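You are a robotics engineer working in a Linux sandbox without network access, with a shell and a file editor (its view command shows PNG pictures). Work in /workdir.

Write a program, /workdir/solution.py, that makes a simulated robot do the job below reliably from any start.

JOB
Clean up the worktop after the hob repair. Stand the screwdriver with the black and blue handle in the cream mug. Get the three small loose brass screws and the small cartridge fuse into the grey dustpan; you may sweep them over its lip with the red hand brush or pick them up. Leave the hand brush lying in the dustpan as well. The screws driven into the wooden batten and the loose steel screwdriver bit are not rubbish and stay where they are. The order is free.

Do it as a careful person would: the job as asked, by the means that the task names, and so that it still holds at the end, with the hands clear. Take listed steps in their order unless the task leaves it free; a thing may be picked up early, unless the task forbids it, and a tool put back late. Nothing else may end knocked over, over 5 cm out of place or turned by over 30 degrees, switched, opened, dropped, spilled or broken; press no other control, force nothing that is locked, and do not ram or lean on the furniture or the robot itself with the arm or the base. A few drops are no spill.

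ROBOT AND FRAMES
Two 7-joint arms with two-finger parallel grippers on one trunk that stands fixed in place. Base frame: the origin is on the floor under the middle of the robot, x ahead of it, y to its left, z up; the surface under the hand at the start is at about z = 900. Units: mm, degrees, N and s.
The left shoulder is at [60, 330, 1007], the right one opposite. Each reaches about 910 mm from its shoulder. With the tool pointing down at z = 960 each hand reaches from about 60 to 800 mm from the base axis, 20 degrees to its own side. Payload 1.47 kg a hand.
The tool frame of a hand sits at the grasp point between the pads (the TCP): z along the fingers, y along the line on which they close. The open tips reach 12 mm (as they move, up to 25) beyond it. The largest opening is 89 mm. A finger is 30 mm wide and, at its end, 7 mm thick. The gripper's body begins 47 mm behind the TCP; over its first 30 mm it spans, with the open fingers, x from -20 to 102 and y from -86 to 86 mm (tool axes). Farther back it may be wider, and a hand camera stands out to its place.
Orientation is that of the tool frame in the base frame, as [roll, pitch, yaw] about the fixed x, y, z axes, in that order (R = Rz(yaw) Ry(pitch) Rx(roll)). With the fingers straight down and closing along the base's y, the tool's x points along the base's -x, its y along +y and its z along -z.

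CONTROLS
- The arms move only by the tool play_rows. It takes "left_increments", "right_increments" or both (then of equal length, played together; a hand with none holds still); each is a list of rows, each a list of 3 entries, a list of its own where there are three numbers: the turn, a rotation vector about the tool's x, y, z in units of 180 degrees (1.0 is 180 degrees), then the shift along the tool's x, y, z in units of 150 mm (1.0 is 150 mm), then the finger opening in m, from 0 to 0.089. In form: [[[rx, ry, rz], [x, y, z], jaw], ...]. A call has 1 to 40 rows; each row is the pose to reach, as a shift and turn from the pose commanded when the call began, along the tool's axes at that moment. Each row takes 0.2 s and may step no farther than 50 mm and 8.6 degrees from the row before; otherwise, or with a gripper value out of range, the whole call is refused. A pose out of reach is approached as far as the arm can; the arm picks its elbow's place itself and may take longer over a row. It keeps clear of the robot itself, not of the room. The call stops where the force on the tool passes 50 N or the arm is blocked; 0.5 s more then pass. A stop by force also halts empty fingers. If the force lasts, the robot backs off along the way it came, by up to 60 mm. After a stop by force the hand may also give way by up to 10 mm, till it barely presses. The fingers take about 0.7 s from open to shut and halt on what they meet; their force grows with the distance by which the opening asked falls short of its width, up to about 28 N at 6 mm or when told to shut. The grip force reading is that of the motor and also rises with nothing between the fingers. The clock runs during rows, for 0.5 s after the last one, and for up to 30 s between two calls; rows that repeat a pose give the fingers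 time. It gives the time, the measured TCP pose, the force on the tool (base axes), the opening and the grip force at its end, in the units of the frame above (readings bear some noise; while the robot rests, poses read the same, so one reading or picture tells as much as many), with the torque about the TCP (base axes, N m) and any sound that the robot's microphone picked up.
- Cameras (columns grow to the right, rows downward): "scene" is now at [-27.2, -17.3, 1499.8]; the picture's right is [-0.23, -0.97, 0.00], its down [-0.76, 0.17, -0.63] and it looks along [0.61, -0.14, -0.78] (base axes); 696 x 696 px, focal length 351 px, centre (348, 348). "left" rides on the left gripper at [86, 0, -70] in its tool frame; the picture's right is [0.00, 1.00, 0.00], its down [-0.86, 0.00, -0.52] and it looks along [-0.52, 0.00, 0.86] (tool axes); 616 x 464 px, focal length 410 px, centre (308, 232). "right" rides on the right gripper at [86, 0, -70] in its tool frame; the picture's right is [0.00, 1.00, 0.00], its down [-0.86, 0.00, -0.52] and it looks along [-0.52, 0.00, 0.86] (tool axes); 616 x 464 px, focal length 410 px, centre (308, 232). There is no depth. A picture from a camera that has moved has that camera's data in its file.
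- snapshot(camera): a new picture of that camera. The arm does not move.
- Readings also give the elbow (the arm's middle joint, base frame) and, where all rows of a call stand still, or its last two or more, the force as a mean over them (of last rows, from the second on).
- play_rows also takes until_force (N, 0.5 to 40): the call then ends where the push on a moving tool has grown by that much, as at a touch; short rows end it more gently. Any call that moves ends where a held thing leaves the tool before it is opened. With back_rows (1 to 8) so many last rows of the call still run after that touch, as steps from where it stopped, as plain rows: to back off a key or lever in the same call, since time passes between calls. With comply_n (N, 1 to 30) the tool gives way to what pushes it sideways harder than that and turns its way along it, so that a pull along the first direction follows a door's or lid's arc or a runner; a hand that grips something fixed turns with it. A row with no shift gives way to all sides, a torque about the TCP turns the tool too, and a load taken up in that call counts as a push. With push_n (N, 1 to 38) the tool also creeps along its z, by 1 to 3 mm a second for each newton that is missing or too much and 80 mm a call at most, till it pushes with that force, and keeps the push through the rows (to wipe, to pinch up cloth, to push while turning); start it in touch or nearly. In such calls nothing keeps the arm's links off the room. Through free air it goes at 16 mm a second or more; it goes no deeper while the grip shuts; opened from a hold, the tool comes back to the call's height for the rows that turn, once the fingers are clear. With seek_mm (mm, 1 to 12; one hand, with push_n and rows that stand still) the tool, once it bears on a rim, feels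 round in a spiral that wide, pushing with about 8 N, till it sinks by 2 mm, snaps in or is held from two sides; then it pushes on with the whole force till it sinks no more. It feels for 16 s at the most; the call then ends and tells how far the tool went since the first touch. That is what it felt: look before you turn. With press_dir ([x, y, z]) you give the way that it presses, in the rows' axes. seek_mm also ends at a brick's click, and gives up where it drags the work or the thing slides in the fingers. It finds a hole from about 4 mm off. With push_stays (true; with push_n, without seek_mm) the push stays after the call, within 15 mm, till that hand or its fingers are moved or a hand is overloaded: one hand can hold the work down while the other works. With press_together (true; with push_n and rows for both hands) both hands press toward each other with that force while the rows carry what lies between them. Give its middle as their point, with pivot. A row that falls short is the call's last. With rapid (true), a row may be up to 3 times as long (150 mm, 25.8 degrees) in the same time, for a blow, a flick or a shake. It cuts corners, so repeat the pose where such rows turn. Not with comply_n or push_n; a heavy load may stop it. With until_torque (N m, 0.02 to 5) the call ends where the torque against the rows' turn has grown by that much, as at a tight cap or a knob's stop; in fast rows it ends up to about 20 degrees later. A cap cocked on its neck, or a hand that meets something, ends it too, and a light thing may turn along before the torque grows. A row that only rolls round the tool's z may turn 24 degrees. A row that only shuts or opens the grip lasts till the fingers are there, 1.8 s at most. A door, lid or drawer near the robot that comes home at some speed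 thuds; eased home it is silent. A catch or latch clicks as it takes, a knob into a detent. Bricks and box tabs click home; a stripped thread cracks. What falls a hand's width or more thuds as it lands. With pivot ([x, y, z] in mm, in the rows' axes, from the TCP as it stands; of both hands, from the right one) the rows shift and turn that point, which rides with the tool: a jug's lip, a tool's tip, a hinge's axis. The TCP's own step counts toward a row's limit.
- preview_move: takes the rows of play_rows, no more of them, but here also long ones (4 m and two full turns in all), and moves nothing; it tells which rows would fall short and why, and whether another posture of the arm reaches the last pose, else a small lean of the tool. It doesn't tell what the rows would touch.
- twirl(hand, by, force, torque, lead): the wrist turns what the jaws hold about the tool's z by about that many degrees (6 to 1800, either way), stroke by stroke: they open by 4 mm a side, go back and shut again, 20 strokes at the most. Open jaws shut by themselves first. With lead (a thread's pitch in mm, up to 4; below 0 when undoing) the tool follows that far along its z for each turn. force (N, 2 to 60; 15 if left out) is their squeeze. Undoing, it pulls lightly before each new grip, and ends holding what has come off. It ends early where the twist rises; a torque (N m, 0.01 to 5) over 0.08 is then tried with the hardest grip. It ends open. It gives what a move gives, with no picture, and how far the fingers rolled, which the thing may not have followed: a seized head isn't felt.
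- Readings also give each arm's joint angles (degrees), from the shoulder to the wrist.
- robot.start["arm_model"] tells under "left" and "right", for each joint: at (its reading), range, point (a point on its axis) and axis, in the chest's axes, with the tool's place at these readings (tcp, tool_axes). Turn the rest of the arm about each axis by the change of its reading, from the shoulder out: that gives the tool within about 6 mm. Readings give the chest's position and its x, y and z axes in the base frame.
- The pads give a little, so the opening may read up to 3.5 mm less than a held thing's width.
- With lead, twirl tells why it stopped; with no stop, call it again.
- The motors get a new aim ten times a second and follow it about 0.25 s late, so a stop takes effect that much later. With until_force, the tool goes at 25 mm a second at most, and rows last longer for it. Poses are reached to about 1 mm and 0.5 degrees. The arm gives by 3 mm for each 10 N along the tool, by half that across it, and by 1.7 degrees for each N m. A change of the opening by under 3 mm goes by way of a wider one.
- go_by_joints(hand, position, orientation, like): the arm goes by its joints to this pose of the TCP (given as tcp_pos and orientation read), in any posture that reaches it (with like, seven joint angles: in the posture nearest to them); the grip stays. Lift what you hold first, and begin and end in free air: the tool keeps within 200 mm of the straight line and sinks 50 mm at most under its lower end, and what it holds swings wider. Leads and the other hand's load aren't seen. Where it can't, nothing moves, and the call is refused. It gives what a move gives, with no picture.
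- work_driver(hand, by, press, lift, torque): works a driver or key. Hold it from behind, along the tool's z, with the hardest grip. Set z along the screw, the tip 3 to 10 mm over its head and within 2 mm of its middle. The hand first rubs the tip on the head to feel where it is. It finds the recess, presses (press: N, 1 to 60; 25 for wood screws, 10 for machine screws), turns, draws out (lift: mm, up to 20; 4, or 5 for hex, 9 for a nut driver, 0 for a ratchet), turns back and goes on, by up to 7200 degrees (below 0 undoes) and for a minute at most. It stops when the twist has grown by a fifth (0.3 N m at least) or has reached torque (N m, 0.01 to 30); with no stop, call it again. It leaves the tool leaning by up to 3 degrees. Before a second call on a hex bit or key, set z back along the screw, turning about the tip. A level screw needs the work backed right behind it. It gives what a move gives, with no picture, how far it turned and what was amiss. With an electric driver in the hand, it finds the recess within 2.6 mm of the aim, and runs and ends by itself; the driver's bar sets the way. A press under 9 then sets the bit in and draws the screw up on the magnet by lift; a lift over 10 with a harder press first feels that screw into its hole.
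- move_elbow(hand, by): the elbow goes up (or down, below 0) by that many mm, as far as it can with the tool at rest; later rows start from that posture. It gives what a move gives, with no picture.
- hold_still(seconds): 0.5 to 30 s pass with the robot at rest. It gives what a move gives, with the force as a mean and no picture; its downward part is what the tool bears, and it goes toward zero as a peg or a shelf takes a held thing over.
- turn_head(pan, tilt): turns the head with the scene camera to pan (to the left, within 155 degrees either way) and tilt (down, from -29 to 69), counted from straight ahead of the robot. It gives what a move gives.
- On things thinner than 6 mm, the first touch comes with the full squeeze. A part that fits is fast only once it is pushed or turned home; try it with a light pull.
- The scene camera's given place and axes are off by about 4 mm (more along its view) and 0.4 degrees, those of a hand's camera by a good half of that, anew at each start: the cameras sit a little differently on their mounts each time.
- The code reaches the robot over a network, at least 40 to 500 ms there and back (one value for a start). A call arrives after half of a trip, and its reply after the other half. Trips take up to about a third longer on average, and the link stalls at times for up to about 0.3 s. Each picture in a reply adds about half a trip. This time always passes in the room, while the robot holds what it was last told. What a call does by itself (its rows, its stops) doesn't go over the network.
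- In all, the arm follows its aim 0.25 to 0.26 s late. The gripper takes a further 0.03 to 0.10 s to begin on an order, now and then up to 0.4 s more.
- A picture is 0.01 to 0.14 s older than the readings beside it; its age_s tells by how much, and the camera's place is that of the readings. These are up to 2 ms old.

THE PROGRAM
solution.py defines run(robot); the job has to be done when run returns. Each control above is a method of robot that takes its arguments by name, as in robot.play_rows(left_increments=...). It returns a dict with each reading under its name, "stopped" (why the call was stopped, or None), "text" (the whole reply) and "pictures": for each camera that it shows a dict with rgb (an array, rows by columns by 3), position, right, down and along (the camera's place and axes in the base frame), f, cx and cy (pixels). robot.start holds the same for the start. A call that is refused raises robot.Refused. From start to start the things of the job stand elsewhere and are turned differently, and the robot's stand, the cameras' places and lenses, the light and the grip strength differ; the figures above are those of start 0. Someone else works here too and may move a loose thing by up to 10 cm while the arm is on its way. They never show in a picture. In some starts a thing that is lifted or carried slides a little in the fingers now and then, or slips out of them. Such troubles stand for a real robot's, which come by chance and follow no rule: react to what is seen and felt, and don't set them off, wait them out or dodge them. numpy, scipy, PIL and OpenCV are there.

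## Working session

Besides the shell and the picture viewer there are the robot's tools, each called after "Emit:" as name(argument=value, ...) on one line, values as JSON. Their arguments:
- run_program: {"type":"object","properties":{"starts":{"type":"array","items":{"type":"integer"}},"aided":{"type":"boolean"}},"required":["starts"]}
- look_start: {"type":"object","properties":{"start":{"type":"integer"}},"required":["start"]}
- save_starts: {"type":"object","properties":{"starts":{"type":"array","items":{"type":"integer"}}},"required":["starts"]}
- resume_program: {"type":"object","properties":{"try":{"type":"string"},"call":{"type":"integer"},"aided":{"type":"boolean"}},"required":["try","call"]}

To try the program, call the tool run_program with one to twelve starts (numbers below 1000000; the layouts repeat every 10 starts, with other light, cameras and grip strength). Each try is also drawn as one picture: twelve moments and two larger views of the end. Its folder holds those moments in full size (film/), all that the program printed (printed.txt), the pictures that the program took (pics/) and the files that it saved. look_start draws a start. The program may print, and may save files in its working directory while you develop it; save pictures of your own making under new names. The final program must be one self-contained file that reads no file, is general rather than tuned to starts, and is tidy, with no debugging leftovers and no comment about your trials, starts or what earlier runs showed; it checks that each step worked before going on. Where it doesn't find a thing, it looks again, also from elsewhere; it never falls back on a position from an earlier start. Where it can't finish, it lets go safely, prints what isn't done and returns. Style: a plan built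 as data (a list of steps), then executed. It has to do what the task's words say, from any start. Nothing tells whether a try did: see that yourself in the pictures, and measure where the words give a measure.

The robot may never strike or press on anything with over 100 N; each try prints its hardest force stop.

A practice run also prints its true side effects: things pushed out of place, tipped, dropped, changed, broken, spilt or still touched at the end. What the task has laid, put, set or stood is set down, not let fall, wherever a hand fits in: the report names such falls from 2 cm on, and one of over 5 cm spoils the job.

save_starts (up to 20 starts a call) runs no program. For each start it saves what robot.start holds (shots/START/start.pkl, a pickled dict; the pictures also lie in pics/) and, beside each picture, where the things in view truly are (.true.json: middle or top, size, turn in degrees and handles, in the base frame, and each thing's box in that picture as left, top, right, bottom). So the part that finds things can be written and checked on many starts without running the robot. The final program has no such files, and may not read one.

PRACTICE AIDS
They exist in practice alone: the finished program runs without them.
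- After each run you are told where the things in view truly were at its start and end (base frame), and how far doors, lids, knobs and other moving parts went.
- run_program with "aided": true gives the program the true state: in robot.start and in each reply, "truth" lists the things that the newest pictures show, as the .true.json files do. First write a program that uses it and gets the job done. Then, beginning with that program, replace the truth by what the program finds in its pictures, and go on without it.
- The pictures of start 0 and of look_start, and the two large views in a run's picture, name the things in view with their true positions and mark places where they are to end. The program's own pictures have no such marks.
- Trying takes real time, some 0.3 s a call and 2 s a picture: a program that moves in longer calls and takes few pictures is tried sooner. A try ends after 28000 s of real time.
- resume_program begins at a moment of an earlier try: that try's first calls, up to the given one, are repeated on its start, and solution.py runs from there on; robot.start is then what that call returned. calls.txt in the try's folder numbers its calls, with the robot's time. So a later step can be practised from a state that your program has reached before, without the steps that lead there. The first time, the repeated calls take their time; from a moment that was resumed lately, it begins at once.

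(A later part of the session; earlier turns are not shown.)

Emit:
run_program(starts=[5170,6281,17392,28403,39514,140625,251736,362847,473958,584069,695171,806282])

```text
start 5170: the program ran to its end; ended at 276 s after 184 calls; force stops 0; side effects: none; picture: runs/018_start5170/film.png
truly, at the start (base frame, mm): bit screwdriver middle [622.0, 303.0, 914.0], turned 108.0 degrees; mug top [503.0, 93.0, 907.0], turned -109.0 degrees; case screw middle [444.0, -107.0, 904.0], turned -50.0 degrees; dustpan middle [440.0, -428.0, 932.0], turned 90.0 degrees; case screw middle [505.0, -60.0, 904.0], turned -90.0 degrees; case screw middle [425.0, -20.0, 904.0], turned -90.0 degrees; 13 amp fuse middle [507.0, -140.0, 903.0], turned -90.0 degrees; hand brush middle [340.0, 41.0, 939.0], turned -90.0 degrees; mug middle [497.0, 76.0, 947.0], turned -109.0 degrees; black lead plug middle [673.0, 82.0, 943.0], turned -90.0 degrees; red lead plug middle [673.0, 58.0, 943.0], turned -90.0 degrees
truly, at the end (base frame, mm): bit screwdriver middle [508.0, 75.0, 993.0], turned 158.0 degrees; dustpan middle [440.0, -428.0, 932.0], turned 90.0 degrees; case screw middle [410.0, -434.0, 907.0], turned 176.0 degrees; 13 amp fuse middle [368.0, -430.0, 906.0], turned -180.0 degrees; hand brush middle [486.0, -370.0, 943.0], turned 180.0 degrees
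truly, parts that move: meter dial turns from 0 (shut) to 165 (open) degrees: 0 at the start, 0 to 0 on the way, 0 at the end; top tool drawer slides from 0 (shut) to 420 (open) mm: 0 at the start, 0 to 0 on the way, 0 at the end; second tool drawer slides from 0 (shut) to 420 (open) mm: 0 at the start, 0 to 0 on the way, 0 at the end
Done: 1 of the 4 scraps (three screws, one fuse) in the dustpan
Done: 2 of the 4 scraps (three screws, one fuse) in the dustpan
Done: 3 of the 4 scraps (three screws, one fuse) in the dustpan
Done: 4 of the 4 scraps (three screws, one fuse) in the dustpan
Done: the brush lying in the dustpan
Done: the screwdriver standing in the mug

start 6281: the program ran to its end; ended at 247 s after 182 calls; force stops 0; side effects: none; picture: runs/018_start6281/film.png
truly, at the start (base frame, mm): bit screwdriver middle [622.0, 303.0, 914.0], turned 108.0 degrees; mug top [470.0, 126.0, 907.0], turned 17.0 degrees; case screw middle [444.0, -106.0, 904.0], turned -50.0 degrees; dustpan middle [440.0, -428.0, 932.0], turned 90.0 degrees; case screw middle [505.0, -60.0, 904.0], turned -90.0 degrees; case screw middle [425.0, -20.0, 904.0], turned -90.0 degrees; 13 amp fuse middle [507.0, -140.0, 903.0], turned -90.0 degrees; hand brush middle [362.0, 61.0, 939.0], turned 86.0 degrees; mug middle [487.0, 131.0, 947.0], turned 17.0 degrees
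truly, at the end (base frame, mm): bit screwdriver middle [471.0, 107.0, 993.0], turned 161.0 degrees; dustpan middle [441.0, -428.0, 932.0], turned 90.0 degrees; case screw middle [419.0, -431.0, 907.0], turned 179.0 degrees; 13 amp fuse middle [377.0, -428.0, 906.0], turned -179.0 degrees; hand brush middle [392.0, -368.0, 943.0], turned 0.0 degrees
truly, parts that move: meter dial turns from 0 (shut) to 165 (open) degrees: 0 at the start, 0 to 0 on the way, 0 at the end; top tool drawer slides from 0 (shut) to 420 (open) mm: 0 at the start, 0 to 0 on the way, 0 at the end; second tool drawer slides from 0 (shut) to 420 (open) mm: 0 at the start, 0 to 0 on the way, 0 at the end
Done: 1 of the 4 scraps (three screws, one fuse) in the dustpan
Done: 2 of the 4 scraps (three screws, one fuse) in the dustpan
Done: 3 of the 4 scraps (three screws, one fuse) in the dustpan
Done: 4 of the 4 scraps (three screws, one fuse) in the dustpan
Done: the brush lying in the dustpan
Done: the screwdriver standing in the mug

start 17392: the program ran to its end; ended at 269 s after 183 calls; force stops 0; side effects: none; picture: runs/018_start17392/film.png
truly, at the start (base frame, mm): bit screwdriver middle [572.0, 353.0, 914.0], turned 108.0 degrees; case screw middle [394.0, -57.0, 904.0], turned -50.0 degrees; dustpan middle [390.0, -378.0, 932.0], turned 90.0 degrees; case screw middle [455.0, -10.0, 904.0], turned -90.0 degrees; case screw middle [375.0, 30.0, 904.0], turned -90.0 degrees; 13 amp fuse middle [457.0, -90.0, 903.0], turned -90.0 degrees; hand brush middle [311.0, -29.0, 939.0], turned -98.0 degrees; mug middle [460.0, 166.0, 947.0], turned -104.0 degrees; black test lead middle [607.0, 2.0, 905.0]; black test probe middle [667.0, -134.0, 907.0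], turned -90.0 degrees; red test probe middle [667.0, -110.0, 907.0], turned -90.0 degrees; scorched heating element middle [631.0, -315.0, 914.0], turned -120.0 degrees; red test lead middle [642.0, 2.0, 905.0]; red lead plug middle [623.0, 108.0, 943.0], turned -90.0 degrees; black lead plug middle [623.0, 132.0, 943.0], turned -90.0 degrees
truly, at the end (base frame, mm): bit screwdriver middle [465.0, 164.0, 993.0], turned 167.0 degrees; dustpan middle [390.0, -378.0, 932.0], turned 90.0 degrees; case screw middle [369.0, -378.0, 907.0], turned 180.0 degrees; case screw middle [419.0, -380.0, 907.0], turned -172.0 degrees; 13 amp fuse middle [323.0, -376.0, 906.0], turned -180.0 degrees; hand brush middle [439.0, -319.0, 943.0], turned 180.0 degrees; support batten middle [555.0, -680.0, 922.0], turned -90.0 degrees
truly, parts that move: meter dial turns from 0 (shut) to 165 (open) degrees: 0 at the start, 0 to 0 on the way, 0 at the end; top tool drawer slides from 0 (shut) to 420 (open) mm: 0 at the start, 0 to 0 on the way, 0 at the end; second tool drawer slides from 0 (shut) to 420 (open) mm: 0 at the start, 0 to 0 on the way, 0 at the end
Done: 1 of the 4 scraps (three screws, one fuse) in the dustpan
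Done: 2 of the 4 scraps (three screws, one fuse) in the dustpan
Done: 3 of the 4 scraps (three screws, one fuse) in the dustpan
Done: 4 of the 4 scraps (three screws, one fuse) in the dustpan
Done: the brush lying in the dustpan
Done: the screwdriver standing in the mug

start 28403: the program ran to its end; ended at 317 s after 189 calls; force stops 0; side effects: none; picture: runs/018_start28403/film.png
truly, at the start (base frame, mm): bit screwdriver middle [672.0, 353.0, 914.0], turned 108.0 degrees; case screw middle [494.0, -57.0, 904.0], turned -50.0 degrees; dustpan middle [490.0, -378.0, 932.0], turned 90.0 degrees; case screw middle [555.0, -10.0, 904.0], turned -90.0 degrees; case screw middle [475.0, 30.0, 904.0], turned -90.0 degrees; 13 amp fuse middle [557.0, -90.0, 903.0], turned -90.0 degrees; hand brush middle [390.0, 91.0, 939.0], turned -90.0 degrees; mug middle [490.0, 111.0, 947.0], turned 85.0 degrees
truly, at the end (base frame, mm): bit screwdriver middle [486.0, 74.0, 992.0], turned -177.0 degrees; dustpan middle [490.0, -378.0, 932.0], turned 90.0 degrees; 13 amp fuse middle [425.0, -376.0, 906.0], turned -179.0 degrees; hand brush middle [541.0, -321.0, 943.0], turned 180.0 degrees
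truly, parts that move: meter dial turns from 0 (shut) to 165 (open) degrees: 0 at the start, 0 to 0 on the way, 0 at the end; top tool drawer slides from 0 (shut) to 420 (open) mm: 0 at the start, 0 to 0 on the way, 0 at the end; second tool drawer slides from 0 (shut) to 420 (open) mm: 0 at the start, 0 to 0 on the way, 0 at the end
Done: 1 of the 4 scraps (three screws, one fuse) in the dustpan
Done: 2 of the 4 scraps (three screws, one fuse) in the dustpan
Done: 3 of the 4 scraps (three screws, one fuse) in the dustpan
Done: 4 of the 4 scraps (three screws, one fuse) in the dustpan
Done: the brush lying in the dustpan
Done: the screwdriver standing in the mug

start 39514: the program ran to its end; ended at 289 s after 187 calls; force stops 0; side effects: none; picture: runs/018_start39514/film.png
truly, at the start (base frame, mm): bit screwdriver middle [622.0, 303.0, 914.0], turned 108.0 degrees; mug top [437.0, 111.0, 907.0], turned -49.0 degrees; case screw middle [444.0, -107.0, 904.0], turned -50.0 degrees; dustpan middle [440.0, -428.0, 932.0], turned 90.0 degrees; case screw middle [505.0, -60.0, 904.0], turned -90.0 degrees; case screw middle [425.0, -20.0, 904.0], turned -90.0 degrees; 13 amp fuse middle [507.0, -140.0, 903.0], turned -90.0 degrees; hand brush middle [340.0, 41.0, 939.0], turned -90.0 degrees; mug middle [449.0, 97.0, 947.0], turned -49.0 degrees; black test lead middle [657.0, -48.0, 905.0]; red test probe middle [717.0, -160.0, 907.0], turned -90.0 degrees; black test probe middle [717.0, -184.0, 907.0], turned -90.0 degrees; red test lead middle [692.0, -48.0, 905.0]
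truly, at the end (base frame, mm): bit screwdriver middle [433.0, 92.0, 993.0], turned 169.0 degrees; dustpan middle [440.0, -428.0, 932.0], turned 90.0 degrees; case screw middle [418.0, -429.0, 907.0], turned -175.0 degrees; 13 amp fuse middle [375.0, -427.0, 906.0], turned 180.0 degrees; hand brush middle [495.0, -372.0, 943.0], turned 180.0 degrees
truly, parts that move: meter dial turns from 0 (shut) to 165 (open) degrees: 0 at the start, 0 to 0 on the way, 0 at the end; top tool drawer slides from 0 (shut) to 420 (open) mm: 0 at the start, 0 to 0 on the way, 0 at the end; second tool drawer slides from 0 (shut) to 420 (open) mm: 0 at the start, 0 to 0 on the way, 0 at the end
Done: 1 of the 4 scraps (three screws, one fuse) in the dustpan
Done: 2 of the 4 scraps (three screws, one fuse) in the dustpan
Done: 3 of the 4 scraps (three screws, one fuse) in the dustpan
Done: 4 of the 4 scraps (three screws, one fuse) in the dustpan
Done: the brush lying in the dustpan
Done: the screwdriver standing in the mug

start 140625: the program ran to its end; ended at 307 s after 184 calls; force stops 0; side effects: none; picture: runs/018_start140625/film.png
truly, at the start (base frame, mm): bit screwdriver middle [672.0, 253.0, 914.0], turned 108.0 degrees; case screw middle [494.0, -156.0, 904.0], turned -50.0 degrees; dustpan middle [490.0, -478.0, 932.0], turned 90.0 degrees; case screw middle [555.0, -110.0, 904.0], turned -90.0 degrees; case screw middle [475.0, -70.0, 904.0], turned -90.0 degrees; 13 amp fuse middle [557.0, -190.0, 903.0], turned -90.0 degrees; hand brush middle [379.0, 18.0, 939.0], turned -82.0 degrees; mug middle [538.0, 40.0, 947.0], turned -141.0 degrees
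truly, at the end (base frame, mm): bit screwdriver middle [553.0, 33.0, 992.0], turned 151.0 degrees; dustpan middle [490.0, -478.0, 932.0], turned 90.0 degrees; 13 amp fuse middle [419.0, -481.0, 906.0], turned -179.0 degrees; hand brush middle [538.0, -420.0, 943.0], turned 180.0 degrees
truly, parts that move: meter dial turns from 0 (shut) to 165 (open) degrees: 0 at the start, 0 to 0 on the way, 0 at the end; top tool drawer slides from 0 (shut) to 420 (open) mm: 0 at the start, 0 to 0 on the way, 0 at the end; second tool drawer slides from 0 (shut) to 420 (open) mm: 0 at the start, 0 to 0 on the way, 0 at the end; slim cupboard door turns from 0 (shut) to 100 (open) degrees: 0 at the start, 0 to 0 on the way, 0 at the end
Done: 1 of the 4 scraps (three screws, one fuse) in the dustpan
Done: 2 of the 4 scraps (three screws, one fuse) in the dustpan
Done: 3 of the 4 scraps (three screws, one fuse) in the dustpan
Done: 4 of the 4 scraps (three screws, one fuse) in the dustpan
Done: the brush lying in the dustpan
Done: the screwdriver standing in the mug

start 251736: the program ran to its end; ended at 264 s after 185 calls; force stops 0; side effects: none; picture: runs/018_start251736/film.png
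truly, at the start (base frame, mm): bit screwdriver middle [622.0, 253.0, 914.0], turned 108.0 degrees; mug top [461.0, 78.0, 907.0], turned -102.0 degrees; case screw middle [444.0, -157.0, 904.0], turned -50.0 degrees; dustpan middle [440.0, -478.0, 932.0], turned 90.0 degrees; case screw middle [505.0, -110.0, 904.0], turned -90.0 degrees; case screw middle [425.0, -70.0, 904.0], turned -90.0 degrees; 13 amp fuse middle [507.0, -190.0, 903.0], turned -90.0 degrees; hand brush middle [344.0, -30.0, 939.0], turned -80.0 degrees; mug middle [457.0, 60.0, 947.0], turned -102.0 degrees; black lead plug middle [673.0, 32.0, 943.0], turned -90.0 degrees; red lead plug middle [673.0, 8.0, 943.0], turned -90.0 degrees
truly, at the end (base frame, mm): bit screwdriver middle [458.0, 60.0, 992.0], turned 166.0 degrees; dustpan middle [440.0, -478.0, 932.0], turned 90.0 degrees; 13 amp fuse middle [376.0, -481.0, 906.0], turned -179.0 degrees; hand brush middle [490.0, -419.0, 943.0], turned -180.0 degrees
truly, parts that move: meter dial turns from 0 (shut) to 165 (open) degrees: 0 at the start, 0 to 0 on the way, 0 at the end; top tool drawer slides from 0 (shut) to 420 (open) mm: 0 at the start, 0 to 0 on the way, 0 at the end; second tool drawer slides from 0 (shut) to 420 (open) mm: 0 at the start, 0 to 0 on the way, 0 at the end
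Done: 1 of the 4 scraps (three screws, one fuse) in the dustpan
Done: 2 of the 4 scraps (three screws, one fuse) in the dustpan
Done: 3 of the 4 scraps (three screws, one fuse) in the dustpan
Done: 4 of the 4 scraps (three screws, one fuse) in the dustpan
Done: the brush lying in the dustpan
Done: the screwdriver standing in the mug

start 362847: the program ran to its end; ended at 250 s after 182 calls; force stops 0; side effects: none; picture: runs/018_start362847/film.png
truly, at the start (base frame, mm): bit screwdriver middle [622.0, 303.0, 914.0], turned 108.0 degrees; mug top [550.0, 133.0, 907.0], turned 176.0 degrees; case screw middle [444.0, -107.0, 904.0], turned -50.0 degrees; dustpan middle [440.0, -428.0, 932.0], turned 90.0 degrees; case screw middle [505.0, -60.0, 904.0], turned -90.0 degrees; case screw middle [425.0, -20.0, 904.0], turned -90.0 degrees; 13 amp fuse middle [507.0, -140.0, 903.0], turned -90.0 degrees; hand brush middle [334.0, -36.0, 939.0], turned -95.0 degrees; mug middle [532.0, 134.0, 947.0], turned 176.0 degrees; black test lead middle [657.0, -48.0, 905.0]
truly, at the end (base frame, mm): bit screwdriver middle [553.0, 114.0, 992.0], turned 164.0 degrees; dustpan middle [441.0, -428.0, 932.0], turned 90.0 degrees; case screw middle [418.0, -432.0, 907.0], turned -177.0 degrees; 13 amp fuse middle [374.0, -429.0, 906.0], turned -180.0 degrees; hand brush middle [492.0, -371.0, 943.0], turned 180.0 degrees
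truly, parts that move: meter dial turns from 0 (shut) to 165 (open) degrees: 0 at the start, 0 to 0 on the way, 0 at the end; top tool drawer slides from 0 (shut) to 420 (open) mm: 0 at the start, 0 to 0 on the way, 0 at the end; second tool drawer slides from 0 (shut) to 420 (open) mm: 0 at the start, 0 to 0 on the way, 0 at the end
Done: 1 of the 4 scraps (three screws, one fuse) in the dustpan
Done: 2 of the 4 scraps (three screws, one fuse) in the dustpan
Done: 3 of the 4 scraps (three screws, one fuse) in the dustpan
Done: 4 of the 4 scraps (three screws, one fuse) in the dustpan
Done: the brush lying in the dustpan
Done: the screwdriver standing in the mug

start 473958: the program ran to its end; ended at 262 s after 184 calls; force stops 0; side effects: none; picture: runs/018_start473958/film.png
truly, at the start (base frame, mm): bit screwdriver middle [622.0, 303.0, 914.0], turned 108.0 degrees; mug top [490.0, 71.0, 907.0], turned 112.0 degrees; case screw middle [444.0, -106.0, 904.0], turned -50.0 degrees; dustpan middle [440.0, -428.0, 932.0], turned 90.0 degrees; case screw middle [505.0, -60.0, 904.0], turned -90.0 degrees; case screw middle [425.0, -20.0, 904.0], turned -90.0 degrees; 13 amp fuse middle [507.0, -140.0, 903.0], turned -90.0 degrees; hand brush middle [373.0, -2.0, 939.0], turned -92.0 degrees; mug middle [483.0, 88.0, 947.0], turned 112.0 degrees; black test lead middle [657.0, -48.0, 905.0]
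truly, at the end (base frame, mm): bit screwdriver middle [489.0, 51.0, 993.0], turned 176.0 degrees; mug top [490.0, 71.0, 907.0], turned 112.0 degrees; dustpan middle [440.0, -428.0, 932.0], turned 90.0 degrees; case screw middle [419.0, -426.0, 907.0], turned 176.0 degrees; 13 amp fuse middle [375.0, -424.0, 906.0], turned -180.0 degrees; hand brush middle [489.0, -365.0, 943.0], turned 180.0 degrees
truly, parts that move: meter dial turns from 0 (shut) to 165 (open) degrees: 0 at the start, 0 to 0 on the way, 0 at the end; top tool drawer slides from 0 (shut) to 420 (open) mm: 0 at the start, 0 to 0 on the way, 0 at the end; second tool drawer slides from 0 (shut) to 420 (open) mm: 0 at the start, 0 to 0 on the way, 0 at the end; slim cupboard door turns from 0 (shut) to 100 (open) degrees: 0 at the start, 0 to 0 on the way, 0 at the end
Done: 1 of the 4 scraps (three screws, one fuse) in the dustpan
Done: 2 of the 4 scraps (three screws, one fuse) in the dustpan
Done: 3 of the 4 scraps (three screws, one fuse) in the dustpan
Done: 4 of the 4 scraps (three screws, one fuse) in the dustpan
Done: the brush lying in the dustpan
Done: the screwdriver standing in the mug

start 584069: the program ran to its end; ended at 279 s after 191 calls; force stops 0; side effects: none; picture: runs/018_start584069/film.png
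truly, at the start (base frame, mm): bit screwdriver middle [672.0, 353.0, 914.0], turned 108.0 degrees; mug top [527.0, 104.0, 907.0], turned 143.0 degrees; case screw middle [494.0, -56.0, 904.0], turned -50.0 degrees; dustpan middle [490.0, -378.0, 932.0], turned 90.0 degrees; case screw middle [555.0, -10.0, 904.0], turned -90.0 degrees; case screw middle [475.0, 30.0, 904.0], turned -90.0 degrees; 13 amp fuse middle [557.0, -90.0, 903.0], turned -90.0 degrees; hand brush middle [397.0, 2.0, 939.0], turned -92.0 degrees; mug middle [513.0, 115.0, 947.0], turned 143.0 degrees
truly, at the end (base frame, mm): bit screwdriver middle [527.0, 85.0, 993.0], turned 166.0 degrees; dustpan middle [490.0, -378.0, 932.0], turned 90.0 degrees; 13 amp fuse middle [416.0, -384.0, 906.0], turned -180.0 degrees; hand brush middle [531.0, -320.0, 943.0], turned -180.0 degrees
truly, parts that move: meter dial turns from 0 (shut) to 165 (open) degrees: 0 at the start, 0 to 0 on the way, 0 at the end; top tool drawer slides from 0 (shut) to 420 (open) mm: 0 at the start, 0 to 0 on the way, 0 at the end; second tool drawer slides from 0 (shut) to 420 (open) mm: 0 at the start, 0 to 0 on the way, 0 at the end
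Done: 1 of the 4 scraps (three screws, one fuse) in the dustpan
Done: 2 of the 4 scraps (three screws, one fuse) in the dustpan
Done: 3 of the 4 scraps (three screws, one fuse) in the dustpan
Done: 4 of the 4 scraps (three screws, one fuse) in the dustpan
Done: the brush lying in the dustpan
Done: the screwdriver standing in the mug

start 695171: the program ran to its end; ended at 299 s after 184 calls; force stops 0; side effects: none; picture: runs/018_start695171/film.png
truly, at the start (base frame, mm): bit screwdriver middle [622.0, 303.0, 914.0], turned 108.0 degrees; mug top [470.0, 126.0, 907.0], turned 17.0 degrees; case screw middle [444.0, -107.0, 904.0], turned -50.0 degrees; dustpan middle [440.0, -428.0, 932.0], turned 90.0 degrees; case screw middle [505.0, -60.0, 904.0], turned -90.0 degrees; case screw middle [425.0, -20.0, 904.0], turned -90.0 degrees; 13 amp fuse middle [507.0, -140.0, 903.0], turned -90.0 degrees; hand brush middle [362.0, 61.0, 939.0], turned 86.0 degrees; mug middle [487.0, 131.0, 947.0], turned 17.0 degrees; black lead plug middle [673.0, 82.0, 943.0], turned -90.0 degrees; red lead plug middle [673.0, 58.0, 943.0], turned -90.0 degrees
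truly, at the end (base frame, mm): bit screwdriver middle [470.0, 107.0, 992.0], turned 162.0 degrees; dustpan middle [440.0, -428.0, 932.0], turned 90.0 degrees; case screw middle [413.0, -432.0, 907.0], turned 176.0 degrees; 13 amp fuse middle [364.0, -431.0, 906.0], turned 180.0 degrees; hand brush middle [387.0, -367.0, 943.0], turned 0.0 degrees
truly, parts that move: meter dial turns from 0 (shut) to 165 (open) degrees: 0 at the start, 0 to 0 on the way, 0 at the end; top tool drawer slides from 0 (shut) to 420 (open) mm: 0 at the start, 0 to 0 on the way, 0 at the end; second tool drawer slides from 0 (shut) to 420 (open) mm: 0 at the start, 0 to 0 on the way, 0 at the end
Done: 1 of the 4 scraps (three screws, one fuse) in the dustpan
Done: 2 of the 4 scraps (three screws, one fuse) in the dustpan
Done: 3 of the 4 scraps (three screws, one fuse) in the dustpan
Done: 4 of the 4 scraps (three screws, one fuse) in the dustpan
Done: the brush lying in the dustpan
Done: the screwdriver standing in the mug

start 806282: the program ran to its end; ended at 271 s after 181 calls; force stops 0; side effects: none; picture: runs/018_start806282/film.png
truly, at the start (base frame, mm): bit screwdriver middle [572.0, 353.0, 914.0], turned 108.0 degrees; mug top [464.0, 183.0, 907.0], turned -104.0 degrees; case screw middle [394.0, -57.0, 904.0], turned -50.0 degrees; dustpan middle [390.0, -378.0, 932.0], turned 90.0 degrees; case screw middle [455.0, -10.0, 904.0], turned -90.0 degrees; case screw middle [375.0, 30.0, 904.0], turned -90.0 degrees; 13 amp fuse middle [457.0, -90.0, 903.0], turned -90.0 degrees; hand brush middle [311.0, -29.0, 939.0], turned -98.0 degrees; mug middle [460.0, 166.0, 947.0], turned -104.0 degrees; black lead plug middle [623.0, 132.0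, 943.0], turned -90.0 degrees; red lead plug middle [623.0, 108.0, 943.0], turned -90.0 degrees; black test lead middle [607.0, 2.0, 905.0]; meter dial middle [678.0, 120.0, 939.0], turned to 0.0 degrees (shut 0.0, open 165.0); red test lead middle [642.0, 2.0, 905.0]; multimeter middle [690.0, 120.0, 919.0], turned -90.0 degrees; impact driver middle [740.0, 334.0, 1039.0], turned -67.0 degrees
truly, at the end (base frame, mm): bit screwdriver middle [466.0, 164.0, 993.0], turned 165.0 degrees; dustpan middle [390.0, -378.0, 932.0], turned 90.0 degrees; case screw middle [369.0, -380.0, 907.0], turned 174.0 degrees; case screw middle [413.0, -380.0, 907.0], turned 177.0 degrees; 13 amp fuse middle [326.0, -378.0, 906.0], turned -1.0 degrees; hand brush middle [441.0, -319.0, 943.0], turned -179.0 degrees; support batten middle [555.0, -680.0, 922.0], turned -90.0 degrees
truly, parts that move: meter dial turns from 0 (shut) to 165 (open) degrees: 0 at the start, 0 to 0 on the way, 0 at the end; top tool drawer slides from 0 (shut) to 420 (open) mm: 0 at the start, 0 to 0 on the way, 0 at the end; second tool drawer slides from 0 (shut) to 420 (open) mm: 0 at the start, 0 to 0 on the way, 0 at the end
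Done: 1 of the 4 scraps (three screws, one fuse) in the dustpan
Done: 2 of the 4 scraps (three screws, one fuse) in the dustpan
Done: 3 of the 4 scraps (three screws, one fuse) in the dustpan
Done: 4 of the 4 scraps (three screws, one fuse) in the dustpan
Done: the brush lying in the dustpan
Done: the screwdriver standing in the mug
```

```bash
cd /workdir/dev; cat > ends2.py <<'E'
# last mug and pan pictures of each run, from the try's own pics/
import glob,sys,cv2,numpy as np
ims=[]
for run in sorted(sum((glob.glob('/workdir/runs/'+p) for p in sys.argv[1:]),[])):
    fs=sorted(glob.glob(run+'/pics/*.png')); last=max(i for i,f in enumerate(fs) if 'scene' in f)
    hand=fs[last+1:]
    mug=cv2.imread(hand[1]); pan=cv2.imread(hand[-1])
    im=np.hstack([cv2.resize(mug[50:330,190:430],(180,210),interpolation=cv2.INTER_AREA),cv2.resize(pan[65:345,215:575],(270,210),interpolation=cv2.INTER_AREA)])
    cv2.putText(im,run.split('start')[-1],(3,16),0,.55,(0,255,255),2); ims.append(im)
while len(ims)%3: ims.append(ims[0]*0)
cv2.imwrite('v.png',np.vstack([np.hstack(ims[i:i+3]) for i in range(0,len(ims),3)]))
E
python3 ends2.py '018_*'; cp ../solution.py solution_018.py
```

```text
(no output)
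```

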